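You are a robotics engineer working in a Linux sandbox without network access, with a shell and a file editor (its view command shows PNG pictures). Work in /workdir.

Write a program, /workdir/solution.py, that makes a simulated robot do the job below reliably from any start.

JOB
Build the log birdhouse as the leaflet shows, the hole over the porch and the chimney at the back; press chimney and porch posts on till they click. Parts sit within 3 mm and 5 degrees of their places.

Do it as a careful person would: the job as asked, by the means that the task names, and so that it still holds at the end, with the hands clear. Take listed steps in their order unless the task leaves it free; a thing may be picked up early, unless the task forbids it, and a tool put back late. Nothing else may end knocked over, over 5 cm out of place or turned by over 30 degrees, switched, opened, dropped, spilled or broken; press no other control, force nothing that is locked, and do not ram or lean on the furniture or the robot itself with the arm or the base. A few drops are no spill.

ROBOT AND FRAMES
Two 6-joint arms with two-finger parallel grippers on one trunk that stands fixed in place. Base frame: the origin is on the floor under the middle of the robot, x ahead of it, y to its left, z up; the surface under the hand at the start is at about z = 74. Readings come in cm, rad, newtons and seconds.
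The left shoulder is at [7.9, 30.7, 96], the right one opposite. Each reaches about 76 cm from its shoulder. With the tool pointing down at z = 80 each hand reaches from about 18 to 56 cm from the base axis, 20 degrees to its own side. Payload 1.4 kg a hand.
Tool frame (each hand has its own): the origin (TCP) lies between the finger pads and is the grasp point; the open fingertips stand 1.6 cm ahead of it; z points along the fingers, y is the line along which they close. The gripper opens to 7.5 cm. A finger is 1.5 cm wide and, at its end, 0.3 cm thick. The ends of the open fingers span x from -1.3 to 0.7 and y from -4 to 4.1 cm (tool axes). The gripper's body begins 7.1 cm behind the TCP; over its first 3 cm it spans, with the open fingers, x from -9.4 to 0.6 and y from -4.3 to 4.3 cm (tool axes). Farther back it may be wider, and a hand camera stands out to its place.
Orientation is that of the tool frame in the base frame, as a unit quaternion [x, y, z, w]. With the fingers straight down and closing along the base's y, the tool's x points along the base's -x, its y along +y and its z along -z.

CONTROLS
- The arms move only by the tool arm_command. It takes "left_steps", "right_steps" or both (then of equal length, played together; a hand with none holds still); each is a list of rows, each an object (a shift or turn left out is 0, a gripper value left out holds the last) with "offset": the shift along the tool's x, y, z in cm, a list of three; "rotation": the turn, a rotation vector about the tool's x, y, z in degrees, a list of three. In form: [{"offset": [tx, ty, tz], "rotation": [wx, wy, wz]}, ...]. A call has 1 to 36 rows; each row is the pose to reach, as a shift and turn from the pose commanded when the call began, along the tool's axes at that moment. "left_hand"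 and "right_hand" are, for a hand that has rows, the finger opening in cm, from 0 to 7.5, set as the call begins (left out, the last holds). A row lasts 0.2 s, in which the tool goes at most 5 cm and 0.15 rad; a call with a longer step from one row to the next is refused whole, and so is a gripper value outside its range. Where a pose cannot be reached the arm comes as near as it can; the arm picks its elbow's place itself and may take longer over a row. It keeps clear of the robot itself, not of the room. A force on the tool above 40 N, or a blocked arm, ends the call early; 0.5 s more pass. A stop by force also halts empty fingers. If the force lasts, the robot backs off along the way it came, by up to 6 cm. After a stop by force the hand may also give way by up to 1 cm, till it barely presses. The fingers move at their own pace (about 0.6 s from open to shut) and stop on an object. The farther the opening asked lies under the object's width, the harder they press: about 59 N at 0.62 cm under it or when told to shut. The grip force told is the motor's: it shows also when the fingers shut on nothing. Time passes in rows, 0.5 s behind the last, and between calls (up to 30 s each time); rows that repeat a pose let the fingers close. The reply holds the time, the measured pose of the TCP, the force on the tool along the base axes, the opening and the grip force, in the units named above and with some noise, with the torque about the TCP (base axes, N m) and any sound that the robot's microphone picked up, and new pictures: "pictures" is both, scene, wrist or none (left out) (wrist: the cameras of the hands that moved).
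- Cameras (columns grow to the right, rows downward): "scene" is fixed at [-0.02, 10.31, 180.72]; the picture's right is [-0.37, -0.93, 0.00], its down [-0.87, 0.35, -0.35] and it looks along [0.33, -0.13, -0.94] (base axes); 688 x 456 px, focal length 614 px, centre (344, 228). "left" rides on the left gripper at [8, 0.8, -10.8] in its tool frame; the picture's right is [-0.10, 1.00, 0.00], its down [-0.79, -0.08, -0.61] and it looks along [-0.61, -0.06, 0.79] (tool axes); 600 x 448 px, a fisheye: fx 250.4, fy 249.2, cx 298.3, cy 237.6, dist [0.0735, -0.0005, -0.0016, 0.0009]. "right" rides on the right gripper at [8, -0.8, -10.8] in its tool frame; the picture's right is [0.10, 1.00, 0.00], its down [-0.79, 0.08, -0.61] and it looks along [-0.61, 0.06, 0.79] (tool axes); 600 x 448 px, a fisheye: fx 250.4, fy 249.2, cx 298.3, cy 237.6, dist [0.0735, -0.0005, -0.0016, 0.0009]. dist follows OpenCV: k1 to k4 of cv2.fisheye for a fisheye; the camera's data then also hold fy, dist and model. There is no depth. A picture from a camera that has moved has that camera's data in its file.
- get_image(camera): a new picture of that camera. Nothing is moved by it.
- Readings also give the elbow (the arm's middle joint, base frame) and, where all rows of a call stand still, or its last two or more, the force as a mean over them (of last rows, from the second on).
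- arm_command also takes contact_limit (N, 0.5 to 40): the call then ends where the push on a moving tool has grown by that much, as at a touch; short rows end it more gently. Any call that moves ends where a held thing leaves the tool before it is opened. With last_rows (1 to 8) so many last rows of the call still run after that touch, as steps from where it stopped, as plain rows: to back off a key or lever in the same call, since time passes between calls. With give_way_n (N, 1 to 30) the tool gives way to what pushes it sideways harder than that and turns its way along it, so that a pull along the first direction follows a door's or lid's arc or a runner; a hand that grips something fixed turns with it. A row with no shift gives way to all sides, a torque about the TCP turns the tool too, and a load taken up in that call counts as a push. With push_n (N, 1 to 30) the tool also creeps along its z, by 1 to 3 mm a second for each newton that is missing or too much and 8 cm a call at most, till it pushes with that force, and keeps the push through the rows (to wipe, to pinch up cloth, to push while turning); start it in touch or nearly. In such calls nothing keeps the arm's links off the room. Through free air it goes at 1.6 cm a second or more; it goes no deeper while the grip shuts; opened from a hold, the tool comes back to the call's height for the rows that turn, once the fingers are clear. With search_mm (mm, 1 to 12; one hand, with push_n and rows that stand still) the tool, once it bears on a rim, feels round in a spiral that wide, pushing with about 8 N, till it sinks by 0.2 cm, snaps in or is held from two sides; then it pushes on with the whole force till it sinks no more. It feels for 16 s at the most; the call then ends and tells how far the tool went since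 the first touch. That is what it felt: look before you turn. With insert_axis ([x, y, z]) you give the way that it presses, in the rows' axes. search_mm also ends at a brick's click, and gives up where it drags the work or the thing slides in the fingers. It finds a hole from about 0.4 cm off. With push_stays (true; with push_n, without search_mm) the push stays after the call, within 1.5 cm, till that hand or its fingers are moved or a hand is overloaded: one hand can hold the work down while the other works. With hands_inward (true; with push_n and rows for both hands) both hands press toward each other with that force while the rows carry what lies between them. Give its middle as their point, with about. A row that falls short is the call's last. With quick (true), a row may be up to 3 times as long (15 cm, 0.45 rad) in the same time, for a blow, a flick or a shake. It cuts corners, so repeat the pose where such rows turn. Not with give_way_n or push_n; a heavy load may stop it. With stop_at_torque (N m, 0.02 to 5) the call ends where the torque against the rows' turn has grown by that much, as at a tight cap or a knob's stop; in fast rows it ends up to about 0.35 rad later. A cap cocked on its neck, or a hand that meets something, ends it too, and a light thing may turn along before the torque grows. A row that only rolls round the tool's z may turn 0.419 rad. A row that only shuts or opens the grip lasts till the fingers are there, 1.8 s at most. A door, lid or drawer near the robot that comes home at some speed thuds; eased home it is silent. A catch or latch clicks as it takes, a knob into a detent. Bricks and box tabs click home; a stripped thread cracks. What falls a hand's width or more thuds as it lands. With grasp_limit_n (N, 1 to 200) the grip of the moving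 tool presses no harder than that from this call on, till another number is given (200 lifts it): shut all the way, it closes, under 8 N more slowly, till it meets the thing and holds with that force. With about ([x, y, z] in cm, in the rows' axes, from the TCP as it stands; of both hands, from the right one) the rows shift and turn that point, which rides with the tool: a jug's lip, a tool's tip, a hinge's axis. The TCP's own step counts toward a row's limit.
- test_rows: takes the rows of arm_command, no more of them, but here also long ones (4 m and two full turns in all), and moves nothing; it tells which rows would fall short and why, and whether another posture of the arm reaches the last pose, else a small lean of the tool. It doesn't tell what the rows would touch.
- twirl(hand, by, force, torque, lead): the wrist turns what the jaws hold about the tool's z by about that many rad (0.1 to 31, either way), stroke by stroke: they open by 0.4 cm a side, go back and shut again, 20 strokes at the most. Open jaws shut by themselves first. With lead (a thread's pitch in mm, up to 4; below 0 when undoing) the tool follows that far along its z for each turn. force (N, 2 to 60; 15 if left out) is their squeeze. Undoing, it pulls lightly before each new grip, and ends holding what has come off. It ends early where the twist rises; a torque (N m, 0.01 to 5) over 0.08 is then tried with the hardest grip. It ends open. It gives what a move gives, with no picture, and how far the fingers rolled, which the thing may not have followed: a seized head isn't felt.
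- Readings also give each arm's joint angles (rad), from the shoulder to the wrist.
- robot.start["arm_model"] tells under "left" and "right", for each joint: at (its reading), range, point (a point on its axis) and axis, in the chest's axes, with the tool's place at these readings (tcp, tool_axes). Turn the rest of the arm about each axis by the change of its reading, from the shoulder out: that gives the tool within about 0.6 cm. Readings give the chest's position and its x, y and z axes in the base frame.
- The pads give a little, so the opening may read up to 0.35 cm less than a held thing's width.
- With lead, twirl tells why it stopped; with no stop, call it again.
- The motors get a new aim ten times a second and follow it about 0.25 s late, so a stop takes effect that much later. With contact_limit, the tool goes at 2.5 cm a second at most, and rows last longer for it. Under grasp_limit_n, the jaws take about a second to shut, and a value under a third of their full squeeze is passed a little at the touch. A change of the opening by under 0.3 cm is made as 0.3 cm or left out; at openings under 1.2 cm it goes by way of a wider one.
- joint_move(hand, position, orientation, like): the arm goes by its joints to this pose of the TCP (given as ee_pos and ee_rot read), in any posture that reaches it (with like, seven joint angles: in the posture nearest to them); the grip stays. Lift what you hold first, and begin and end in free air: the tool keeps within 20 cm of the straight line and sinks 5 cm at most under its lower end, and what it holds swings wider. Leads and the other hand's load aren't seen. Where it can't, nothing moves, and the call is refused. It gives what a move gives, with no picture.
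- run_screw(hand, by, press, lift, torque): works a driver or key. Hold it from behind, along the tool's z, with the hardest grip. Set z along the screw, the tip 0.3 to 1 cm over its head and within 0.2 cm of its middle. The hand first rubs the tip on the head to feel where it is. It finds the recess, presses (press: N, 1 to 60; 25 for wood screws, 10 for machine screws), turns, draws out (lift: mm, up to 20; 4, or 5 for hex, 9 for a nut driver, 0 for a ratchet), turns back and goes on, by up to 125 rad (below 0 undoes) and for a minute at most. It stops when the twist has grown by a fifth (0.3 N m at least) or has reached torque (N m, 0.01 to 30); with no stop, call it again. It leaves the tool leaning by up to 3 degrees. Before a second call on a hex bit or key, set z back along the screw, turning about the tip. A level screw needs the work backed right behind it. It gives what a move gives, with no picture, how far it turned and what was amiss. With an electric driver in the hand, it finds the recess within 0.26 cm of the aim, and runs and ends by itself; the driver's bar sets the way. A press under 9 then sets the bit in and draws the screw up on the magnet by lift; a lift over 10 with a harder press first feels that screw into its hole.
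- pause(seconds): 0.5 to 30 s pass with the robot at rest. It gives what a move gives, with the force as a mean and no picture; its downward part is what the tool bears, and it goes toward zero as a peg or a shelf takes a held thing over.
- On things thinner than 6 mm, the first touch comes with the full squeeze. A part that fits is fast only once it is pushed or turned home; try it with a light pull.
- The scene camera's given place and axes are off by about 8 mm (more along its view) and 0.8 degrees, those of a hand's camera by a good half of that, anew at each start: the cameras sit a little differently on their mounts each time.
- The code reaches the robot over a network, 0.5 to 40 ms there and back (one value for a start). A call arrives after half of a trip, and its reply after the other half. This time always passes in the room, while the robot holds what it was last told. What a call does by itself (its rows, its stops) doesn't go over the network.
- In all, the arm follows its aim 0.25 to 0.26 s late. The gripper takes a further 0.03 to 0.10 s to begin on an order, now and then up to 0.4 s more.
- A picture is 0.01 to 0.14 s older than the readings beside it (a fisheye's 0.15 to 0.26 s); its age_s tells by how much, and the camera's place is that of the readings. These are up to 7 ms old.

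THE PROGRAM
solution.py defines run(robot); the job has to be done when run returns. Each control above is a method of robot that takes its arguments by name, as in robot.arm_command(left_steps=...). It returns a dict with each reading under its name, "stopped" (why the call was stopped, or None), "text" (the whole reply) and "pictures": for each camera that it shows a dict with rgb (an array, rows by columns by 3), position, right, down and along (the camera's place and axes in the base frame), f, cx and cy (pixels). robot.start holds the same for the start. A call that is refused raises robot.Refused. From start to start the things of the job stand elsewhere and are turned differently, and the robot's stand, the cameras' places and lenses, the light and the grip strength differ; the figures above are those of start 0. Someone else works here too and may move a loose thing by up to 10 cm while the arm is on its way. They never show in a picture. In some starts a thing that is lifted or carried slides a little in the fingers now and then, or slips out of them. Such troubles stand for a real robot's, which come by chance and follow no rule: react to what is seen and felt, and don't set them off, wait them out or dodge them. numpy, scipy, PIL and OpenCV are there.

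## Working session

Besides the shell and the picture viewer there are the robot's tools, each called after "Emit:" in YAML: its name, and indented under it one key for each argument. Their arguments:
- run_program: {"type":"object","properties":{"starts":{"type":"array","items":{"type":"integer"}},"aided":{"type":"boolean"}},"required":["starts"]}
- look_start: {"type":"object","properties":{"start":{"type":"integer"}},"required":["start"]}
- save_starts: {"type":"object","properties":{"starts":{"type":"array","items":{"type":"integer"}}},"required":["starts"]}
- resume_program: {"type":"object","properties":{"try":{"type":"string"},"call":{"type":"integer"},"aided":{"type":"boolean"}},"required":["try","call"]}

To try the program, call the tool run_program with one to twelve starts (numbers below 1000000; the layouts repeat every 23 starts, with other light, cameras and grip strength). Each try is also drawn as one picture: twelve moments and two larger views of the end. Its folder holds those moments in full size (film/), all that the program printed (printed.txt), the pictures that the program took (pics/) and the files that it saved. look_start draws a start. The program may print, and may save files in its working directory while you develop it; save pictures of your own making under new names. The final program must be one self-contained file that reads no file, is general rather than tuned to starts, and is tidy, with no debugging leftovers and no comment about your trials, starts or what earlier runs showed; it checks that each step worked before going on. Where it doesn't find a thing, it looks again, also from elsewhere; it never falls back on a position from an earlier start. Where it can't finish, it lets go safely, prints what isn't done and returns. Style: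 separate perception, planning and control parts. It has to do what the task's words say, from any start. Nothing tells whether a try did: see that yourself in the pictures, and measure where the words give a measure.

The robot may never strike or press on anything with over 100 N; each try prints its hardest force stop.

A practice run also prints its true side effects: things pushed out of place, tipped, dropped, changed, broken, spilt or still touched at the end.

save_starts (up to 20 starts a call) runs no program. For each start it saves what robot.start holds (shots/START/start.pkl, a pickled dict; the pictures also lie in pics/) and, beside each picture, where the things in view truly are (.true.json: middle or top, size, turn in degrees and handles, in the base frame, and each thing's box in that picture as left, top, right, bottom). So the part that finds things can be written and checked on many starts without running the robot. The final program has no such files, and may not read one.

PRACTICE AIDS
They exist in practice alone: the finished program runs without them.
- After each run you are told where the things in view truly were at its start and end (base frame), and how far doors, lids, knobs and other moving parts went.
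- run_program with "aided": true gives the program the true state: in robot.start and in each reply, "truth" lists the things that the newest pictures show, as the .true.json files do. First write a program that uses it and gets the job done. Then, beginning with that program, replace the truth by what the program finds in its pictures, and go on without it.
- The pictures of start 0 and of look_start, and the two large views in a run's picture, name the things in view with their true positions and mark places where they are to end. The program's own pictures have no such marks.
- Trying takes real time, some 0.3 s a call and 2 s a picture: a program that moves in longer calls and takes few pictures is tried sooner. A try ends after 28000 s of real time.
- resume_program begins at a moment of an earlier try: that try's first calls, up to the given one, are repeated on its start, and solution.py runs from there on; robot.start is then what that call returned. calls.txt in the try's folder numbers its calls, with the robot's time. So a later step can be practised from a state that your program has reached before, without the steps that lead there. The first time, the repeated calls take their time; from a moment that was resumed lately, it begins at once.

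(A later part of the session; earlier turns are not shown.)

View /workdir/runs/023_start1/film.png

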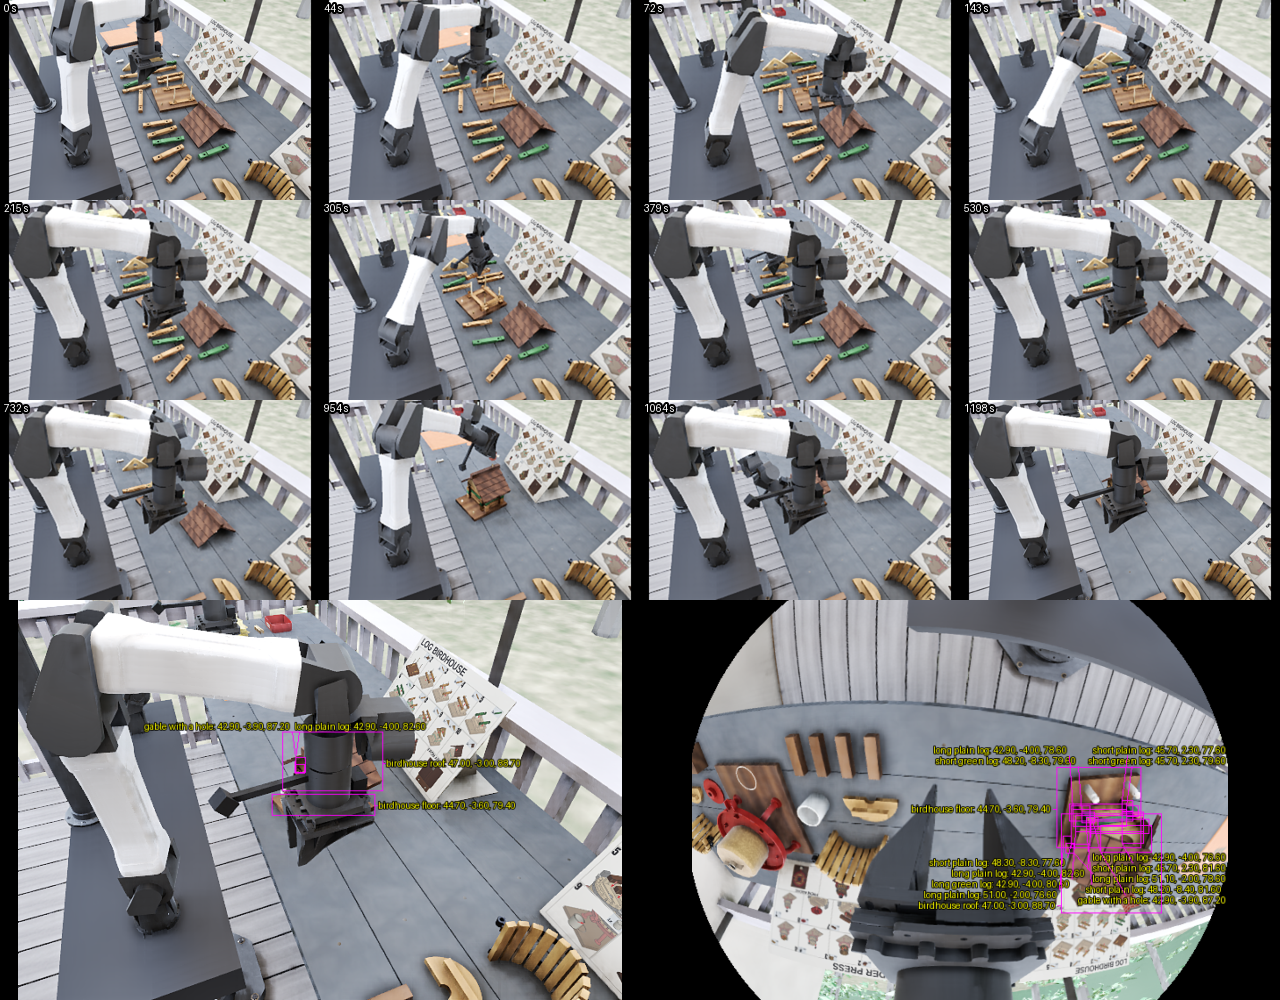

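```bash
cd /workdir; for s in 1 2 3 4 6; do echo == $s; grep -E "SEAT|TROUBLE|END" runs/023_start$s/log.txt | cut -c1-170; done
```

```text
== 1
[129 208s]    SEAT 0 sup 0.90/147 [] [-0.02  0.07 -0.03  0.14  0.01 -0.57]
[156 251s]    SEAT 1 sup 0.95/168 [] [-0.01 -0.04  0.   -0.13 -0.26 -0.64]
[181 288s]    SEAT 2 sup 0.88/164 [] [ 0.06  0.03  0.19 -0.32  0.19  0.12]
[208 327s]    SEAT 3 sup 0.89/165 [] [-0.02 -0.03  0.01 -0.09 -0.15  0.18]
[237 371s]    SEAT 4 sup 0.84/175 [] [ 0.02 -0.04  0.28  1.18 -1.37 -0.04]
[264 412s]    SEAT 5 sup 0.94/172 [] [ 0.07 -0.04  0.14  1.61 -0.36 -0.02]
[273 430s]    SEAT 5 sup 0.81/181 [] [-0.   -0.11  0.25  0.96 -1.28 -0.3 ]
[282 447s]    SEAT 5 sup 0.91/180 [] [ 0.04 -0.05  0.09  0.14 -0.3   0.09]
[311 488s]    SEAT 6 sup 0.94/168 [] [ 0.    0.04 -0.07 -0.08 -0.52  0.03]
[338 524s]    SEAT 7 sup 0.93/168 [] [ 0.06  0.04  0.   -0.05 -0.38 -0.38]
[363 564s]    SEAT 8 sup 0.92/181 [] [ 0.06  0.01 -0.04 -0.28 -0.65 -0.31]
[388 603s]    SEAT 9 sup 0.74/182 [] [ 0.05  0.    0.34 -0.32 -1.22 -0.11]
[397 620s]    SEAT 9 sup 0.89/181 [] [ 0.08 -0.03 -0.02 -0.16 -0.42  0.28]
[426 659s]    SEAT 10 sup 0.94/167 [] [ 0.02 -0.03  0.01  0.22 -0.13  0.06]
[453 693s]    SEAT 11 sup 0.94/168 [] [ 0.12  0.02 -0.07  0.05 -0.4   0.16]
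[477 732s]    SEAT 12 sup 0.79/177 [] [ 0.03  0.    0.03 -0.15 -0.37 -0.63]
[503 770s]    SEAT 13 sup 0.84/188 [] [ 0.01 -0.06 -0.04 -0.17 -0.55 -0.23]
[535 805s]    SEAT 14 sup 0.88/136 [] [ 0.08  0.08  0.11 -0.33 -0.21  0.37]
[561 836s]    SEAT 15 sup 0.77/136 [] [ 0.04  0.13  0.08  0.15 -0.11  0.21]
[601 892s]    SEAT 16 sup 0.80/471 [] [ 0.12  0.05 -0.04 -0.09  0.06 -0.28]
[643 964s] TROUBLE HouseMoved the house does not look as expected
[677 1012s]    SEAT 17 sup 0.90/133 [] [ 0.03  0.02  0.26 -0.16 -0.22  0.25]
[724 1084s]    SEAT 18 sup 0.84/102 [] [ 0.03 -0.    0.22 -0.11  0.3   0.  ]
[742 1128s] TROUBLE Lost the porch post did not stay where it was put
[781 1192s]    SEAT 19 sup 0.72/100 [] [-0.01 -0.01 -0.12 -0.18  0.2  -0.01]
[783 1198s] END todo 0
== 2
[95 135s] TROUBLE Trouble the right hand has no clear way
[167 274s]    SEAT 0 sup 0.93/176 [] [ 0.01 -0.09  0.1   0.49  0.19  0.02]
[196 320s]    SEAT 1 sup 0.91/162 [] [ 0.06 -0.03  0.03 -0.13  0.32 -0.21]
[225 363s]    SEAT 2 sup 0.90/160 [] [0.13 0.   0.26 0.24 0.73 0.01]
[234 381s]    SEAT 2 sup 0.93/160 [] [ 0.06 -0.01  0.14  0.02  0.08  0.09]
[260 420s]    SEAT 3 sup 0.90/160 [] [ 0.11  0.08  0.14 -0.2   1.27 -0.21]
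[282 456s]    SEAT 4 sup 0.91/176 [] [ 0.02 -0.02  0.14  0.8   0.28 -0.18]
[311 502s]    SEAT 5 sup 0.91/183 [] [ 0.02 -0.03  0.04 -0.31  0.27 -0.4 ]
[337 542s]    SEAT 6 sup 0.92/168 [] [-0.    0.01  0.05 -0.09 -0.13  0.03]
[364 583s]    SEAT 7 sup 0.93/168 [] [ 0.1  -0.02  0.02 -0.15 -0.37  0.16]
[391 622s]    SEAT 8 sup 0.94/176 [] [ 0.07 -0.06  0.01  0.66  0.19 -0.18]
[416 664s]    SEAT 9 sup 0.84/183 [] [-0.   -0.12  0.22 -1.96 -0.11 -0.08]
[425 680s]    SEAT 9 sup 0.93/183 [] [ 0.01 -0.07  0.04 -0.3   0.33  0.22]
[450 720s]    SEAT 10 sup 0.94/168 [] [ 0.01  0.05  0.09 -0.36 -0.56 -0.07]
[477 756s]    SEAT 11 sup 0.95/167 [] [ 0.04  0.02 -0.   -0.04 -0.38 -0.1 ]
[504 795s]    SEAT 12 sup 0.90/185 [] [ 0.07  0.12  0.27 -1.65 -0.38 -0.19]
[513 810s]    SEAT 12 sup 0.91/183 [] [ 0.08  0.16  0.03  0.43 -0.29 -0.03]
[560 882s]    SEAT 13 sup 0.96/184 [] [ 0.01  0.04  0.04  0.37 -0.27 -0.04]
[591 920s]    SEAT 14 sup 0.91/120 [] [ 0.01 -0.02  0.12 -0.16  0.09  0.13]
[620 955s]    SEAT 15 sup 0.84/126 [] [-0.05 -0.06  0.2  -0.35  0.14 -0.06]
[644 991s]    SEAT 16 sup 0.82/428 [] [ 0.06  0.02  0.08 -0.05 -0.13 -0.01]
[649 1000s] TROUBLE Changed the chimney lies otherwise than planned for
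[695 1076s]    SEAT 17 sup 0.87/133 [] [-0.07  0.01  0.35 -0.14 -0.47  0.14]
[722 1123s]    SEAT 18 sup 0.83/102 [] [-0.01  0.01  0.17  0.16 -0.09  0.01]
[753 1180s]    SEAT 19 sup 0.84/106 [] [ 0.01 -0.01  0.15  0.39  0.16  0.01]
[755 1188s] END todo 0
== 3
[132 203s]    SEAT 0 sup 0.91/174 [] [ 0.03  0.04  0.12 -0.07 -0.26 -0.32]
[154 243s]    SEAT 1 sup 0.94/174 [] [ 0.05 -0.01 -0.01  0.42  0.21  0.06]
[181 283s]    SEAT 2 sup 0.92/168 [] [ 0.04 -0.    0.04 -0.22 -0.03  0.24]
[208 321s]    SEAT 3 sup 0.93/160 [] [-0.1  -0.08  0.06 -0.08 -0.22  0.05]
[232 362s]    SEAT 4 sup 0.85/156 [] [ 0.01  0.03  0.29  0.29 -0.01  0.54]
[259 405s]    SEAT 5 sup 0.88/182 [] [ 0.06 -0.03  0.13  0.06  0.41  0.11]
[283 446s]    SEAT 6 sup 0.94/168 [] [ 0.08  0.    0.   -0.21 -0.4   0.24]
[323 497s]    SEAT 7 sup 0.90/165 [] [ 0.08 -0.    0.36  0.26 -2.44 -0.03]
[332 514s]    SEAT 7 sup 0.88/168 [] [ 0.05  0.01  0.06 -0.15  0.1  -0.19]
[359 552s]    SEAT 8 sup 0.93/184 [] [ 0.04  0.01  0.02  0.41 -0.01 -0.02]
[388 595s]    SEAT 9 sup 0.92/181 [] [ 0.03 -0.03  0.18 -0.43  0.45 -0.12]
[412 631s]    SEAT 10 sup 0.95/168 [] [ 0.    0.05 -0.01 -0.29 -0.46  0.21]
[439 667s]    SEAT 11 sup 0.93/166 [] [ 0.02  0.04  0.01  0.13 -0.29 -0.04]
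[448 682s] TROUBLE Trouble the right hand has no clear way
[452 686s] TROUBLE Trouble the right hand has no clear way
[469 711s]    SEAT 13 sup 0.94/166 [] [ 0.05 -0.03  0.05 -0.34  0.34 -0.5 ]
[516 782s]    SEAT 12 sup 0.89/184 [] [-0.03  0.01  0.03  0.15 -0.22 -0.04]
[548 824s]    SEAT 14 sup 0.95/69 [] [ 0.06  0.22  0.28  0.06  0.56 -0.22]
[551 830s] TROUBLE Trouble the right hand has no clear way
[552 830s] TROUBLE Trouble the right hand has no clear way
[636 928s]    SEAT 15 sup 0.87/84 [] [-0.02 -0.07  0.18  0.41  0.02  0.1 ]
[647 943s] TROUBLE Trouble the right arm stopped: stopped in row 8 (right hand): the held thing left the tool; the commanded pose is now the measured one
[676 977s]    SEAT 16 sup 0.89/443 [] [-0.01  0.   -0.04 -0.11  0.04  0.06]
[681 985s] TROUBLE Changed the chimney lies otherwise than planned for
[684 988s] TROUBLE Trouble the left hand has no clear way
[687 990s] TROUBLE Trouble the left hand has no clear way
[690 992s] TROUBLE Trouble the left hand has no clear way
[695 999s] TROUBLE Changed the chimney lies otherwise than planned for
[727 1041s]    SEAT 17 sup 0.70/133 [] [0.02 0.03 0.21 0.72 0.12 0.2 ]
[738 1061s] TROUBLE HouseMoved the house does not look as expected
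[795 1142s]    SEAT 18 sup 0.79/107 [] [ 0.02 -0.01  0.3  -0.2   0.19  0.  ]
[821 1189s]    SEAT 19 sup 0.87/106 [] [-0.03  0.01  0.23  0.03  0.12 -0.18]
[823 1196s] END todo 0
== 4
[115 178s]    SEAT 0 sup 0.93/169 [] [ 0.02 -0.02  0.02  0.23  0.3  -0.21]
[142 219s]    SEAT 1 sup 0.93/175 [] [ 0.04 -0.06  0.03 -0.01  0.6  -0.31]
[181 272s]    SEAT 2 sup 0.94/168 [] [ 0.08  0.03  0.01 -0.02 -0.08  0.19]
[207 315s]    SEAT 3 sup 0.94/159 [] [ 0.11  0.    0.19 -0.45  1.62 -0.18]
[216 333s]    SEAT 3 sup 0.93/165 [] [ 0.12 -0.02  0.17 -0.51  1.64 -0.23]
[225 351s]    SEAT 3 sup 0.90/159 [] [ 0.01 -0.03  0.09 -0.13  0.14 -0.1 ]
[252 389s]    SEAT 4 sup 0.92/169 [] [-0.02  0.01  0.15  0.13  0.33  0.  ]
[278 429s]    SEAT 5 sup 0.87/175 [] [ 0.02  0.    0.08  0.29  0.41 -0.26]
[302 466s]    SEAT 6 sup 0.95/168 [] [ 0.05  0.04 -0.01 -0.16 -0.47 -0.01]
[326 503s]    SEAT 7 sup 0.93/169 [] [ 0.05  0.04 -0.1  -0.2  -0.31  0.67]
[353 545s]    SEAT 8 sup 0.94/182 [] [ 0.1   0.04 -0.01 -0.42  0.57 -0.23]
[379 583s]    SEAT 9 sup 0.92/182 [] [-0.06 -0.05  0.05 -0.24  0.21 -0.28]
[404 619s]    SEAT 10 sup 0.94/168 [] [ 0.05  0.03 -0.02 -0.16 -0.43 -0.18]
[427 654s]    SEAT 11 sup 0.94/166 [] [ 0.15  0.09 -0.06 -0.17 -0.25 -0.33]
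[456 698s]    SEAT 12 sup 0.90/183 [] [ 0.06 -0.06  0.05 -0.32  0.4   0.13]
[481 734s]    SEAT 13 sup 0.89/177 [] [ 0.07  0.05 -0.02  0.02  0.67  0.25]
[503 762s]    SEAT 14 sup 0.94/70 [] [ 0.01  0.24  0.22 -0.01  0.52 -0.29]
[533 800s]    SEAT 15 sup 0.91/152 [] [-0.06  0.    0.2   0.24  0.3  -0.33]
[572 860s]    SEAT 16 sup 0.71/459 [] [ 0.03  0.02  0.01 -0.14  0.26  0.08]
[623 944s]    SEAT 17 sup 0.84/133 [] [-0.06  0.02  0.27  0.09 -0.4  -0.18]
[672 1031s]    SEAT 18 sup 0.86/103 [] [-0.03 -0.    0.18 -0.31  0.29 -0.13]
[711 1096s] TROUBLE Trouble the porch post has slid too far in the hand
[714 1099s] TROUBLE Trouble there is no place to put down the porch post
[717 1102s] TROUBLE Trouble there is no place to put down the porch post
[720 1104s] TROUBLE Trouble there is no place to put down the porch post
[723 1107s] TROUBLE Trouble there is no place to put down the porch post
[726 1110s] TROUBLE Trouble there is no place to put down the porch post
[729 1112s] TROUBLE Trouble there is no place to put down the porch post
[732 1114s] TROUBLE Trouble there is no place to put down the porch post
[734 1116s] TROUBLE Trouble there is no place to put down the porch post
[736 1122s] END todo 1
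== 6
[87 128s] TROUBLE HouseMoved the house does not look as expected
[106 168s] TROUBLE HouseMoved the house does not look as expected
[125 203s] TROUBLE HouseMoved the house does not look as expected
[187 313s]    SEAT 0 sup 0.95/154 [] [ 0.02 -0.06  0.12 -0.07  0.26 -0.2 ]
[214 351s]    SEAT 1 sup 0.95/183 [] [ 0.   -0.01 -0.02 -0.28  0.15 -0.15]
[256 407s]    SEAT 2 sup 0.90/137 [] [ 0.09  0.08  0.05 -0.05  0.13  0.25]
[285 450s]    SEAT 3 sup 0.89/168 [] [ 0.01  0.    0.04 -0.15 -0.42 -0.82]
[309 486s]    SEAT 4 sup 0.92/182 [] [ 0.05 -0.06  0.07 -0.1   0.39 -0.45]
[339 526s]    SEAT 5 sup 0.80/183 [] [ 0.05 -0.06  0.28  0.73  0.7  -0.11]
[348 543s]    SEAT 5 sup 0.92/183 [] [ 0.06 -0.11  0.04 -0.13  0.28  0.1 ]
[377 585s]    SEAT 6 sup 0.93/167 [] [ 0.12  0.07  0.05 -0.09 -0.3   0.08]
[404 625s]    SEAT 7 sup 0.93/167 [] [ 0.12  0.11 -0.03 -0.08 -0.26 -0.03]
[431 666s]    SEAT 8 sup 0.92/182 [] [ 0.   -0.04  0.01 -0.5   0.07  0.11]
[458 704s]    SEAT 9 sup 0.96/182 [] [ 0.03  0.05  0.   -0.47  0.18  0.19]
[487 745s]    SEAT 10 sup 0.94/164 [] [ 0.19  0.07 -0.03 -0.   -0.07 -1.03]
[512 780s]    SEAT 11 sup 0.91/164 [] [ 0.06  0.11  0.01 -0.24 -0.43 -0.01]
[536 820s]    SEAT 12 sup 0.83/183 [] [ 0.08 -0.06  0.36  1.05  0.43 -0.44]
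[545 835s]    SEAT 12 sup 0.92/181 [] [ 0.12 -0.07  0.05 -0.38  0.43  0.01]
[570 871s]    SEAT 13 sup 0.96/185 [] [-0.01 -0.02  0.11 -0.36  0.09 -0.07]
[599 908s]    SEAT 14 sup 0.95/69 [] [-0.01  0.1   0.19 -0.1   0.36  0.08]
[638 951s]    SEAT 15 sup 0.90/84 [] [ 0.04  0.07  0.22 -0.2   0.4  -0.2 ]
[663 989s]    SEAT 16 sup 0.82/423 [] [ 0.03 -0.    0.17 -0.12  0.36  0.03]
[723 1086s]    SEAT 17 sup 0.58/133 [] [-0.04 -0.07  0.05  0.36  0.07 -0.04]
[767 1156s]    SEAT 18 sup 0.86/102 [] [ 0.01 -0.    0.14 -0.07  0.37  0.  ]
[785 1204s] TROUBLE Lost the porch post did not stay where it was put
[822 1262s]    SEAT 19 sup 0.84/105 [] [ 0.02 -0.01  0.2  -0.18  0.37 -0.1 ]
[824 1268s] END todo 0
```

```bash
cd /workdir && cat src/50_planning.py
```

```text
# =============================================================================
# Planning: free room, routes, grips, and places to put things
# =============================================================================

ROBOT_BODY = Shape([block(-20, 16, -43, 43, 79, 87)] + [turned([(8.5, 80), (8.5, 112)], (6, y)) for y in (30, -30)],
                   step=20)
TRANSIT_MARGIN = 1.6
HOVER = 3.5                     # height over a grip from which the hand looks and comes down
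TIP = shift(-0.1, 0, -1.55)     # the TCP as seen from the middle of the fingertips


class Room:
    """What the hands keep clear of: known things, foreign ground of unknown height, and holds that failed."""

    def __init__(self, things, ground=None, failed=(), body=True):
        self.things, self.ground, self.failed, self.body = list(things), ground, failed, body

    def without(self, *things):
        return Room([thing for thing in self.things if thing not in things], self.ground, self.failed, self.body)

    def with_(self, *things):
        return Room(self.things + list(things), self.ground, self.failed, self.body)

    def reluctance(self, model, tools):
        """Extra cost of tool poses that are much like those of failed holds."""
        costs = np.zeros(tools.shape[:-2])
        for hold in (hold for hold in self.failed if hold.model is model):
            near = norm(tools[..., :3, 3] - hold.tool[:3, 3]) < 2.5
            costs += 2.0 * near * ((tools[..., :3, :3] * hold.tool[:3, :3]).sum((-1, -2)) > 1 + 2 * np.cos(13 * DEG))
        return costs

    def clearance(self, tools, balls, limit=TRANSIT_MARGIN):
        """For each tool pose, how far its balls stay from known things and from foreign ground."""
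        points = apply(tools, balls[:, :3]).reshape(-1, 3)
        radii = np.resize(balls[:, 3], len(points))
        free = np.minimum(points[:, Z] - TABLE, radii + limit)
        low, high = points.min(0) - radii.max() - limit, points.max(0) + radii.max() + limit
        if self.body and low[X] < ROBOT_BODY.high[X]:
            free = ROBOT_BODY.distance(points, free)
        for thing in self.things:
            corners = apply(thing.pose, thing.shape.corners)
            if (corners.min(0) < high).all() and (corners.max(0) > low).all():
                free = thing.shape.distance(apply(inverse(thing.pose), points), free)
        foreign = radii + limit if self.ground is None else self.ground.from_foreign(points)
        both = np.minimum(np.stack([free, foreign], -1) - radii[:, None], limit)
        return both.reshape(tools.shape[:-2] + (len(balls), 2)).min(-2)


def hand_outline(model, opening, held=None):
    """Balls round a hand and what it holds (a thing in the tool frame), widened for their uncertainty."""
    balls = hand_balls(opening, model.mount())
    balls[:, 3] += 0.06 + 0.025 * norm(balls[:, [X, Z]] - (0, 1.6))
    if held is None:
        return balls
    points = apply(held.pose, held.shape.points[::3])
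    return np.vstack([balls, np.insert(points, 3, 0.2, axis=1)])


def detours(model, tool):
    """Poses higher up, farther back or more upright than a tool pose."""
    offset = tool[:2, 3] - model.base[:2]
    inward, backward = -np.r_[unit(offset), 0], np.cross(tool[:3, Y], (0, 0, -1))
    ways = [0 * inward, 7 * inward, 15 * inward, 9 * backward, 18 * backward]
    poses = [pose(p=way + (0, 0, up)) @ tool for way in ways for up in (0.5, 3, 7, 12)]
    swing, roll = model.solve(tool)[0][[0, 5]]
    poses += [aim(np.r_[model.base[:2] - inward[:2] * out, z], swing / DEG, 20) @ spin(Z, -roll * share)
              for out, z in ((34, 97), (42, 99), (40, 106)) for share in (0, 1)]
    return poses


def joint_line(model, first, last, step):
    """Joint angles on the straight way between two postures, about step cm apart at the hand."""
    distance, angle = gap(*model.chain([first, last])[0])
    count = int(max(distance + 12 * angle, 30 * np.abs(last - first).max()) / step) + 2
    return first + np.outer(np.linspace(0, 1, count), last - first)


def plan_route(model, room, balls, start, goal):
    """The corners, as joint angles, of a clear way between two true tool poses, or None."""
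    tools = np.array([start, goal] + detours(model, start) + detours(model, goal))
    angles, reach = model.angles_for(tools)
    clear = room.clearance(tools, balls)
    needed = np.minimum(clear - 0.15, TRANSIT_MARGIN - 0.15)
    usable = (reach > 0.03) & (clear[:, 0] > 1.0) & (clear[:, 1] >= needed[:2, 1].min())
    usable[:2] = True
    angles, needed = angles[usable], needed[usable]
    lengths = norm((angles[:, None] - angles) * (1.5, 1, 1, 0.7, 0.7, 0.4)) + 0.2
    checked = set()
    while True:
        total, parents = dijkstra(lengths, indices=1, return_predecessors=True)
        if np.isinf(total[0]):
            return None
        path = [0]
        while path[-1] != 1:
            path.append(parents[path[-1]])
        for a, b in zip(path, path[1:]):
            if (a, b) not in checked:
                way = model.true_pose(model.chain(joint_line(model, angles[a], angles[b], 1.5))[0])
                if (room.clearance(way, balls) < np.minimum(needed[a], needed[b])).any():
                    lengths[a, b] = lengths[b, a] = 0
                    break
                checked.add((a, b))
        else:
            return angles[path]


class Grips:
    """The ways to hold a kind of part: tool poses in its frame, widths and costs.

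    The firm ones serve for building, the makeshift ones only to fetch a part nearer.
    """

    def __init__(self, firm, makeshift=()):
        firm = list(firm)
        tools, self.widths, self.costs = map(np.array, zip(*firm, *makeshift))
        self.tools, self.firm = tools @ TIP, np.arange(len(tools)) < len(firm)
        self.costs[~self.firm] += 2.5


def tips_at(x, y, lowest, yaw, pitch):
    """The fingertips over a point, with their lower corner at a height."""
    return aim((x, y, lowest + 0.47 * abs(np.sin(pitch * DEG))), yaw, pitch)


def grips_along(places, lowest, width, yaw=0):
    """Grips from above on the sides of a part that runs along its x, or at a yaw to that."""
    for place, pitch in itertools.product(places, range(-20, 60, 5)):
        yield spin(Z, yaw * DEG) @ tips_at(place, 0, lowest, 0, pitch), width, 0.4 * abs(place) + ((pitch - 15) / 35) ** 2


def grips_on_log_end(shape):
    """One finger goes into a notch, the other beyond the log's end."""
    for end, pitch in itertools.product((1, -1), (10, 25, 35, 45, 50)):
        yield tips_at(end * (shape.high[X] - 0.6), 0.15, 0.6, 90, pitch), 1.2, 0.5


def grips_on_roof_peg():
    for yaw, pitch in itertools.product(range(0, 360, 30), (20, 35, 50)):
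        yield tips_at(0, CHIMNEY_Y, RIDGE + 0.25, yaw, pitch) @ shift(-0.2), 0.6, 0.0


def grips_on_stub(height, width, depth):
    """Grips on a small upright part; laid on its side, it is met at a pitch 90 degrees less."""
    for pitch in range(40, 75, 5):
        yield aim((0, 0, height), 0, pitch) @ shift(z=depth), width, ((pitch - 55) / 15) ** 2


def grips_on_lying_stub(shape):
    """Grips along a small lying part, a little skew to it, and from end to end."""
    length, width = shape.high[Z], 2 * shape.high[X]
    upright = shift(z=0.45 * length) @ spin(Y, -np.pi / 2)
    for pitch in (0, 20, 35, 44, 49):
        for way, skew in itertools.product((0, 180), (0, 18, -18, 35, -35)):
            tips = tips_at(0, 0, -0.36 * width, way + skew, pitch)
            yield upright @ tips, width + abs(skew) / 22, (skew / 20) ** 2 - 2
        for way in (1, -1):
            yield upright @ tips_at(0.05 * length, way * pitch / 120, -0.38 * width, way * 90, pitch), length, 0.0


def grips_on_dowels():
    for x, y, z in itertools.product((DOWEL_X, -DOWEL_X), (DOWEL_Y, -DOWEL_Y), (6.5, 9.9)):
        for yaw, pitch in itertools.product(range(0, 360, 30), (15, 35, 50)):
            yield tips_at(x, HOUSE_Y + y, z, yaw, pitch) @ shift(0.1, 0, 0.2), 0.6, 0.3 * (z - 6.5)


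LONG_GRIPS = Grips(grips_along((0, 1, -1, 2, -2), -0.6, 2.0), grips_on_log_end(LONG_SHAPE))
SHORT_GRIPS = Grips(grips_along((0, 1, -1), -0.6, 2.0), grips_on_log_end(SHORT_SHAPE))
GABLE_GRIPS = Grips(grips_along((0.3,), 5.0, 1.6))
GRIPS = {
    FLOOR: Grips(grips_on_dowels()),
    LONG_PLAIN: LONG_GRIPS, LONG_GREEN: LONG_GRIPS, SHORT_PLAIN: SHORT_GRIPS, SHORT_GREEN: SHORT_GRIPS,
    FRONT_GABLE: GABLE_GRIPS, BACK_GABLE: GABLE_GRIPS,
    ROOF: Grips(itertools.chain(*(grips_along((0.3, -0.7), 8.75, 1.8, yaw) for yaw in (90, -90))), grips_on_roof_peg()),
    CHIMNEY: Grips(grips_on_stub(1.55, 2.5, 0.6), grips_on_lying_stub(CHIMNEY_SHAPE)),
    POST: Grips(grips_on_stub(2.2, 1.6, 0.24), grips_on_lying_stub(POST_SHAPE)),
}


def reach_costs(model, tools, rise):
    """How awkward tool poses are for an arm, also when raised; infinite where it can't get."""
    costs = np.full(tools.shape[:-2], np.inf)
    likely = (tools[..., Z, Z] < -0.35) & (norm(tools[..., :2, 3] - model.base[:2]) < 76)
    angles, reach = model.angles_for(tools[likely])
    reach = np.minimum(reach, model.angles_for(raised(tools[likely], rise))[1])
    fine = (reach > 0.05) & (angles[:, 2] < 140 * DEG)
    costs[likely] = np.where(fine, 0.12 / np.maximum(reach, 0.05) + 0.15 * (angles[:, 4:] ** 2).sum(1), np.inf)
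    return costs


class Hold:
    """One arm's hand on a part at one place."""

    def __init__(self, model, thing, tool, width, opening, cost):
        self.model, self.thing, self.tool = model, thing, tool
        self.width, self.opening, self.cost = width, opening, cost

    @property
    def grip(self):
        return inverse(self.thing.pose) @ self.tool


def find_holds(models, room, thing, rise=HOVER, only=None, grips=None):
    """The best clear hold for each arm and grip, keyed by both; the room includes the thing."""
    grips, holds, only = grips or GRIPS[thing.kind], {}, only and set(only)
    poses = thing.pose @ thing.kind.symmetries
    tools = poses[:, None] @ grips.tools
    for model in models:
        costs = reach_costs(model, tools, rise) + room.reluctance(model, tools)
        if only is not None:
            costs[:, [(model, index) not in only for index in range(len(grips.costs))]] = np.inf
        for width in np.unique(grips.widths):
            which = np.argwhere(np.isfinite(costs) & (grips.widths == width))
            for spare, penalty in ((1.7, 0), (1.2, 0.3), (0.8, 1.0)):
                if not len(which):
                    break
                way = raised(tools[tuple(which.T)], np.linspace(0, rise, int(rise / 3) + 2)[:, None])
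                clear = room.clearance(way, hand_outline(model, width + spare), 1.0).min(0)
                for (side, index), (known, foreign) in zip(which, clear):
                    cost = costs[side, index] + penalty + 4 * max(0.15 - known, 0) + 0.7 * (1 - foreign)
                    best = holds.get((model, index))
                    if known > 0 and (best is None or cost < best.cost):
                        holds[model, index] = Hold(model, thing.at(poses[side]), tools[side, index], width,
                                                   width + spare, cost)
                which = which[(clear[:, 0] < 0.15) & (clear[:, 0] > -0.6)]
    return holds


class Move:
    """Takes a part with one hold and sets it down elsewhere with the same grip."""

    def __init__(self, thing, take, give, cost):
        self.thing, self.take, self.give, self.cost = thing, take, give, cost


def direct_move(thing, takes, gives):
    costs = GRIPS[thing.kind].costs
    moves = [Move(thing, take, gives[key], take.cost + gives[key].cost + costs[key[1]])
             for key, take in takes.items() if key in gives]
    return min(moves, key=lambda move: move.cost, default=None)


def clear_grips(model, things, thing, rise, grips):
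    """Grip numbers and tool poses that fit on a thing among others, whatever the arm can reach."""
    rows = []
    tools = (thing.pose @ thing.kind.symmetries)[:, None] @ grips.tools
    for width in np.unique(grips.widths):
        which = np.argwhere((tools[..., Z, Z] < -0.35) & (grips.widths == width))
        if len(which):
            way = raised(tools[tuple(which.T)], np.linspace(0, rise, 3)[:, None])
            clear = Room(things + [thing], body=False).clearance(way, hand_outline(model, width + 1.2), 0.5)
            rows += list(which[clear.min(0)[:, 0] > 0.02])
    sides, indices = np.array(rows, int).reshape(-1, 2).T
    return indices, tools[sides, indices]


def travel_costs(model, tools, rise):
    """Reach costs that also rule out a wrist or a camera too near the robot's body."""
    costs, balls = reach_costs(model, tools, rise), hand_outline(model, 2.0)
    fine = np.isfinite(costs)
    if fine.any():
        bulk = balls[balls[:, 3] > 2.3]
        clear = ROBOT_BODY.distance(apply(tools[fine], bulk[:, :3]).reshape(-1, 3), 10).reshape(-1, len(bulk)) - bulk[:, 3]
        costs[fine] += np.where(clear.min(1) > 1.5, np.maximum(4 - clear.min(1), 0), np.inf)
    return costs


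def footprint(thing, spacing=1.5):
    """Points that cover the ground under a thing."""
    corners = apply(thing.pose, thing.shape.corners) * (1, 1, 0)
    outline = corners[ConvexHull(corners[:, :2]).vertices]
    rim = np.vstack([np.linspace(a, b, int(norm(b - a) / spacing) + 1, endpoint=False)
                     for a, b in zip(outline, np.roll(outline, 1, axis=0))])
    rim = rim[np.unique((rim / 0.6).round(), axis=0, return_index=True)[1]]
    return np.vstack([rim] + [rim[::2] + share * (rim.mean(0) - rim[::2]) for share in (0.35, 0.7)])


class Spots:
    """The free places on the table for a part, and what it costs each arm and grip to get there."""

    def __init__(self, models, room, thing, keep_off, grips):
        rest, ground = rest_of(thing), room.ground
        places = itertools.product(np.arange(ground.near_edge + 2, 60, 2.5), np.arange(-46, 50, 2.5), [TABLE])
        yaws = np.arange(0, np.pi if thing.kind in LOGS + GABLES else 2 * np.pi, 30 * DEG)
        flats = pose(turn(Z, yaws)[:, None], np.array(list(places))).reshape(-1, 4, 4)
        points = apply(flats, footprint(thing.at(rest)))
        field = np.minimum(ground.field(room.without(thing).things + list(keep_off)), ground.foreign)
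        free = np.minimum(ground.lookup(field, points).min(1), points[..., X].min(1) - ground.near_edge + 1.8)
        chosen = np.flatnonzero(free > 1.3)
        chosen = np.random.default_rng(len(chosen)).permutation(chosen)[:700]
        self.things = [thing.at(flat @ rest) for flat in flats[chosen]]
        self.crowding = 0.6 * np.maximum(3 - free[chosen], 0)
        indices, tools = clear_grips(models[0], [], thing.at(raised(rest, TABLE)), 0.0, grips)
        tools = flats[chosen] @ raised(tools, -TABLE)[:, None]
        self.costs = {}
        for model in models:
            for index, costs in zip(indices, travel_costs(model, tools, HOVER)):
                self.costs[model, index] = np.minimum(costs, self.costs.get((model, index), np.inf))
        self.grip_costs = grips.costs

    def cheapest(self, ends):
        """For each spot, the least cost of a move between it and one of the ends: costs keyed like holds."""
        options = [self.costs[key] + self.grip_costs[key[1]] + cost for key, cost in ends.items() if key in self.costs]
        return np.min(options + [np.full(len(self.things), np.inf)], axis=0) + self.crowding


REGRIP = 3.0                    # cost of setting a part down and taking it again


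def plan_stopover(models, room, thing, takes, gives, keep_off=()):
    """The first move of the cheapest way to the gives by way of the table; without gives, just out of the way."""
    spots, others = Spots(models, room, thing, keep_off, GRIPS[thing.kind]), room.without(thing)
    if not spots.things:
        return None
    if gives:
        last = spots.cheapest({key: hold.cost for key, hold in gives.items()}) + REGRIP
        onward = np.minimum(last, spots.cheapest({key: (c + last).min() for key, c in spots.costs.items()}) + REGRIP)
    else:
        last, onward = None, 0.03 * norm(np.array([spot.middle for spot in spots.things]) - thing.middle)
    total, moves = spots.cheapest({key: hold.cost for key, hold in takes.items()}) + onward, []
    poses = np.array([spot.pose for spot in spots.things])
    for _ in range(25):
        best = total.argmin()
        if np.isinf(total[best]) or len(moves) == 3:
            break
        spot = spots.things[best]
        holds = find_holds(models, others.with_(spot), spot, only=[*takes, *gives])
        move, rest = direct_move(thing, takes, holds), onward[best]
        if gives and rest == last[best]:
            second = direct_move(spot, holds, gives)
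            rest = second.cost + REGRIP if second else np.inf
        if move and np.isfinite(rest):
            move.cost += rest + spots.crowding[best]
            moves.append(move)
        distance, angle = gap(poses, spot.pose)
        total[(distance < 4) & (angle < 0.6)] = np.inf
    return min(moves, key=lambda move: move.cost, default=None)


def present_grip(held, width):
    return Grips([(inverse(TIP @ held.pose), width, 0.0)])


def hold_as_it_is(model, room, held, width, goal, rise):
    """The hold that puts the part in the hand at a goal without a new grip, or None."""
    return find_holds([model], room.with_(goal), goal, rise, grips=present_grip(held, width)).get((model, 0))


def plan_put_down(model, room, held, width, tool):
    """A hold that puts the part in the hand on a free spot not far off, or None."""
    spots = Spots([model], room, held.at(tool @ held.pose), (), present_grip(held, width))
    costs = spots.cheapest({(model, 0): 0.0}) + [0.03 * norm(spot.middle - tool[:3, 3]) for spot in spots.things]
    order = np.argsort(costs)[:min(np.isfinite(costs).sum(), 60)]
    holds = (hold_as_it_is(model, room, held, width, spots.things[index], HOVER) for index in order)
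    return min(itertools.islice(filter(None, holds), 6), key=lambda hold: hold.cost, default=None)


def firm_holds(models, room, goal, rise):
    firm = itertools.product(models, np.flatnonzero(GRIPS[goal.kind].firm))
    return find_holds(models, room.with_(goal), goal, rise, only=list(firm))


def plan_unblocking(models, room, loose, target, is_free):
    """A move that takes away a loose part which keeps the hands from a target."""
    near = [thing for thing in loose if thing is not target and norm(thing.middle - target.middle) < 25]
    near.sort(key=lambda thing: norm(thing.middle - target.middle) - 2 * thing.middle[Z])
    culprits = [thing for thing in near if is_free(room.without(thing))]
    for thing in culprits or (near if is_free(room.without(*near)) else []):
        move = plan_stopover(models, room, thing, find_holds(models, room, thing), {}, [bulk([target], 7), thing])
        if move:
            return move
    return None


def plan_delivery(models, room, candidates, goal, rise):
    """The next move that brings one of the candidates toward a goal, and whether it gets there."""
    gives = firm_holds(models, room, goal, rise)
    if not gives:
        return None, False
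    takes = {thing: find_holds(models, room, thing) for thing in candidates}
    direct = min(filter(None, (direct_move(thing, takes[thing], gives) for thing in candidates)),
                 key=lambda move: move.cost, default=None)
    if direct and direct.cost < 4 + REGRIP:
        return direct, True
    graspable = sorted((t for t in candidates if takes[t]), key=lambda t: min(h.cost for h in takes[t].values()))
    stopovers = (plan_stopover(models, room, thing, takes[thing], gives, [goal]) for thing in graspable)
    stopover = next(filter(None, stopovers), None)
    if direct and (stopover is None or direct.cost < stopover.cost + 1):
        return direct, True
    return stopover, False


def floor_way(start, goal, count=9):
    """Poses of the floor as it slides to a goal, or to each of several; it turns mostly toward the end."""
    shares = np.linspace(0, 1, count).reshape((-1,) + (1,) * (goal.ndim - 2))
    yaws = heading(start) + heading(inverse(start) @ goal) * shares ** 1.5
    return pose(turn(Z, yaws), start[:3, 3] + shares[..., None] * (goal[..., :3, 3] - start[:3, 3]))


def in_floors_way(way, thing, spare=0.9):
    """Whether a loose thing is where the floor slides, or crowds the place where it stops."""
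    local = apply(inverse(way), footprint(thing, 3.0))
    beside = norm(np.maximum(np.abs(local[..., :2]) - FLOOR.hull.high[:2], 0)).min(-1)
    wanted = 2.5 * spare if thing.middle[Z] > TABLE + 2 else 0.0
    return (beside.min(0) < np.minimum(spare, beside[0] - 0.1)) | (beside[-1] < wanted)


def house_before(seat, floor_pose):
    """The floor and what is built on it by the time that a seat is due."""
    return [Thing(FLOOR, floor_pose)] + [earlier.on(floor_pose) for earlier in SEATS[:SEATS.index(seat)]]


def bulk(things, margin):
    """A block round some things, square to the first of them."""
    corners = np.vstack([apply(inverse(things[0].pose) @ thing.pose, thing.shape.corners) for thing in things])
    zone = things[0].at(things[0].pose)
    zone.shape = Shape([block(*np.c_[corners.min(0) - margin, corners.max(0) + margin].ravel())], step=20)
    return zone


def last_seat(kind):
    return [seat for seat in SEATS if seat.kind is kind][-1]


def seat_costs(models, floors, seat, loose):
    """For each pose of the floor, the cost of the best way to fill a seat, with a change of hands if need be."""
    base, grips = shift(z=TABLE), GRIPS[seat.kind]
    indices, tools = clear_grips(models[0], house_before(seat, base), seat.on(base), seat.entry, grips)
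    lying_there = Thing(seat.kind, base @ seat.kind.rests[0][0])
    usable = np.flatnonzero(np.isin(indices, clear_grips(models[0], [], lying_there, 0.0, grips)[0]) & grips.firm[indices])
    directions = np.c_[tools[usable, :3, Z] / 0.17, tools[usable, :3, X] / 0.5].round()
    usable = usable[np.unique(directions, axis=0, return_index=True)[1]]
    tools, best = floors[:, None] @ raised(tools[usable], -TABLE), np.full(len(floors), np.inf)
    for model in models:
        far = [model.outward * thing.middle[Y] < -10 for thing in loose if thing.kind is seat.kind]
        costs = travel_costs(model, tools, seat.entry + 2) + grips.costs[indices[usable]]
        best = np.minimum(best, costs.min(1, initial=np.inf) + (REGRIP + 1) * np.mean(far or [0]))
    return best


def rank_sites(models, ground, floor, loose, seats):
    """Places for the floor from which the arms reach all the seats, and their costs."""
    places = np.array(list(itertools.product(np.arange(32, 55, 2), np.arange(-16, 17, 2), [TABLE])))
    yaws = heading(floor.pose) + np.arange(-180, 180, 12) * DEG
    sites = np.concatenate([floor.pose[None], pose(turn(Z, yaws)[:, None], places).reshape(-1, 4, 4)])
    distance, angle = gap(floor.pose, sites)
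    costs = np.r_[-2 * REGRIP, np.zeros(len(sites) - 1)] + 0.1 * distance + 3 * angle
    outline = footprint(Thing(FLOOR, pose()), 4.0)
    costs[1:][apply(sites[1:], outline)[..., X].min(1) < ground.near_edge - 1] = np.inf
    for number, seat in enumerate(sorted(seats, key=lambda seat: not seat.clicks)):
        if number == min(2, len(seats) - 1):
            way = floor_way(floor.pose, sites)
            foreign = ground.lookup(ground.foreign, apply(way, outline)).min(-1)
            costs[foreign.min(0) < np.minimum(1.0, foreign[0] - 0.1)] = np.inf
            costs += (REGRIP + 1) * sum(in_floors_way(way, thing) for thing in loose)
        keep = np.argsort(costs)[:min(np.isfinite(costs).sum(), 5000 if number < 3 else 1000 if number < 7 else 300)]
        if not len(keep):
            break
        sites, costs = sites[keep], costs[keep] + seat_costs(models, sites[keep], seat, loose)
    return sites, costs


def choose_site(models, room, house, seats):
    """Where the floor should stand, and which loose parts have to make way first; None if nowhere."""
    loose, best = room.without(*house).things, (np.inf, None)
    sites, costs = rank_sites(models, room.ground, house[0], loose, seats)
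    holds = {}
    for thing in loose:
        later = [other for other in loose if PARTS.index(other.kind) > max(PARTS.index(thing.kind), len(LOGS) - 1)]
        holds[thing] = list(find_holds(models, Room([thing] + later, room.ground), thing).values())
    graspable = functools.cache(lambda thing: bool(find_holds(models, room, thing)))

    def walled_in(thing, site):
        walls = Room(house_before(last_seat(thing.kind), site))
        return norm(thing.middle - site[:3, 3]) < 35 and holds[thing] and not any(
            walls.clearance(hold.tool[None], hand_outline(hold.model, hold.opening))[0, 0] > 0.9
            for hold in holds[thing])

    for index in np.argsort(costs)[:40]:
        if costs[index] < best[0]:
            way = floor_way(house[0].pose, sites[index])
            movers = [thing for thing in loose if in_floors_way(way, thing)]
            walled = [thing for thing in loose if thing not in movers and walled_in(thing, sites[index])]
            cost = costs[index] + (REGRIP + 1) * len(walled) + 20 * sum(not graspable(t) for t in movers + walled)
            best = min(best, (cost, (sites[index], movers + walled)), key=lambda option: option[0])
    return best[1]


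def plan_slide(models, room, house, goal):
    """The hold on a dowel with which an arm slides the floor farthest toward a goal, and the floor's poses."""
    floor, best = house[0], (np.inf, None, None)
    way, loose = floor_way(floor.pose, goal, 17), room.without(*house)
    for hold in find_holds(models, room, floor, rise=DOWEL_TOP - 4).values():
        tools = way @ hold.grip
        costs = reach_costs(hold.model, tools, DOWEL_TOP - 4)
        count = int(np.cumprod(np.isfinite(costs)).sum())
        if count > 2:
            cost = hold.cost + costs[:count].max() + 0.8 * (len(way) - count) + 0.3 * (tools[0, Z, 3] - TABLE)
            cost += 0.1 * np.abs(np.cross(unit(goal[:3, 3] - floor.pose[:3, 3]), tools[0, :3, 3] - floor.pose[:3, 3])[Z])
            if cost < best[0] and loose.clearance(tools[:count], hand_outline(hold.model, hold.opening))[:, 0].min() > 0.3:
                best = cost, hold, way[:count]
    return best[1:]


def look_poses(model, room, target, distance):
    """Clear tool poses whose camera has a point in full view, the most convenient first."""
    bearing = np.arctan2(*(target - model.base)[1::-1]) / DEG
    angles = np.array(list(itertools.product(range(-100, 101, 20), range(-15, 76, 15), (-25, 0, 25))))
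    tools = np.array([aim((0, 0, 0), bearing + yaw, pitch, lean) for yaw, pitch, lean in angles])
    cameras = tools @ model.mount()
    rays = cameras[:, :3, :3] @ unit(np.array([0, -0.4, 1]))
    tools[:, :3, 3] = target - distance * rays - cameras[:, :3, 3]
    costs = reach_costs(model, tools, 0.0) + 3 * (1 + rays[:, Z])
    order = np.argsort(costs)[:np.isfinite(costs).sum()]
    if not len(order):
        return []
    clear = room.clearance(tools[order], hand_outline(model, WIDEST))
    return list(tools[order[(clear > 1.5).all(1)]])
```

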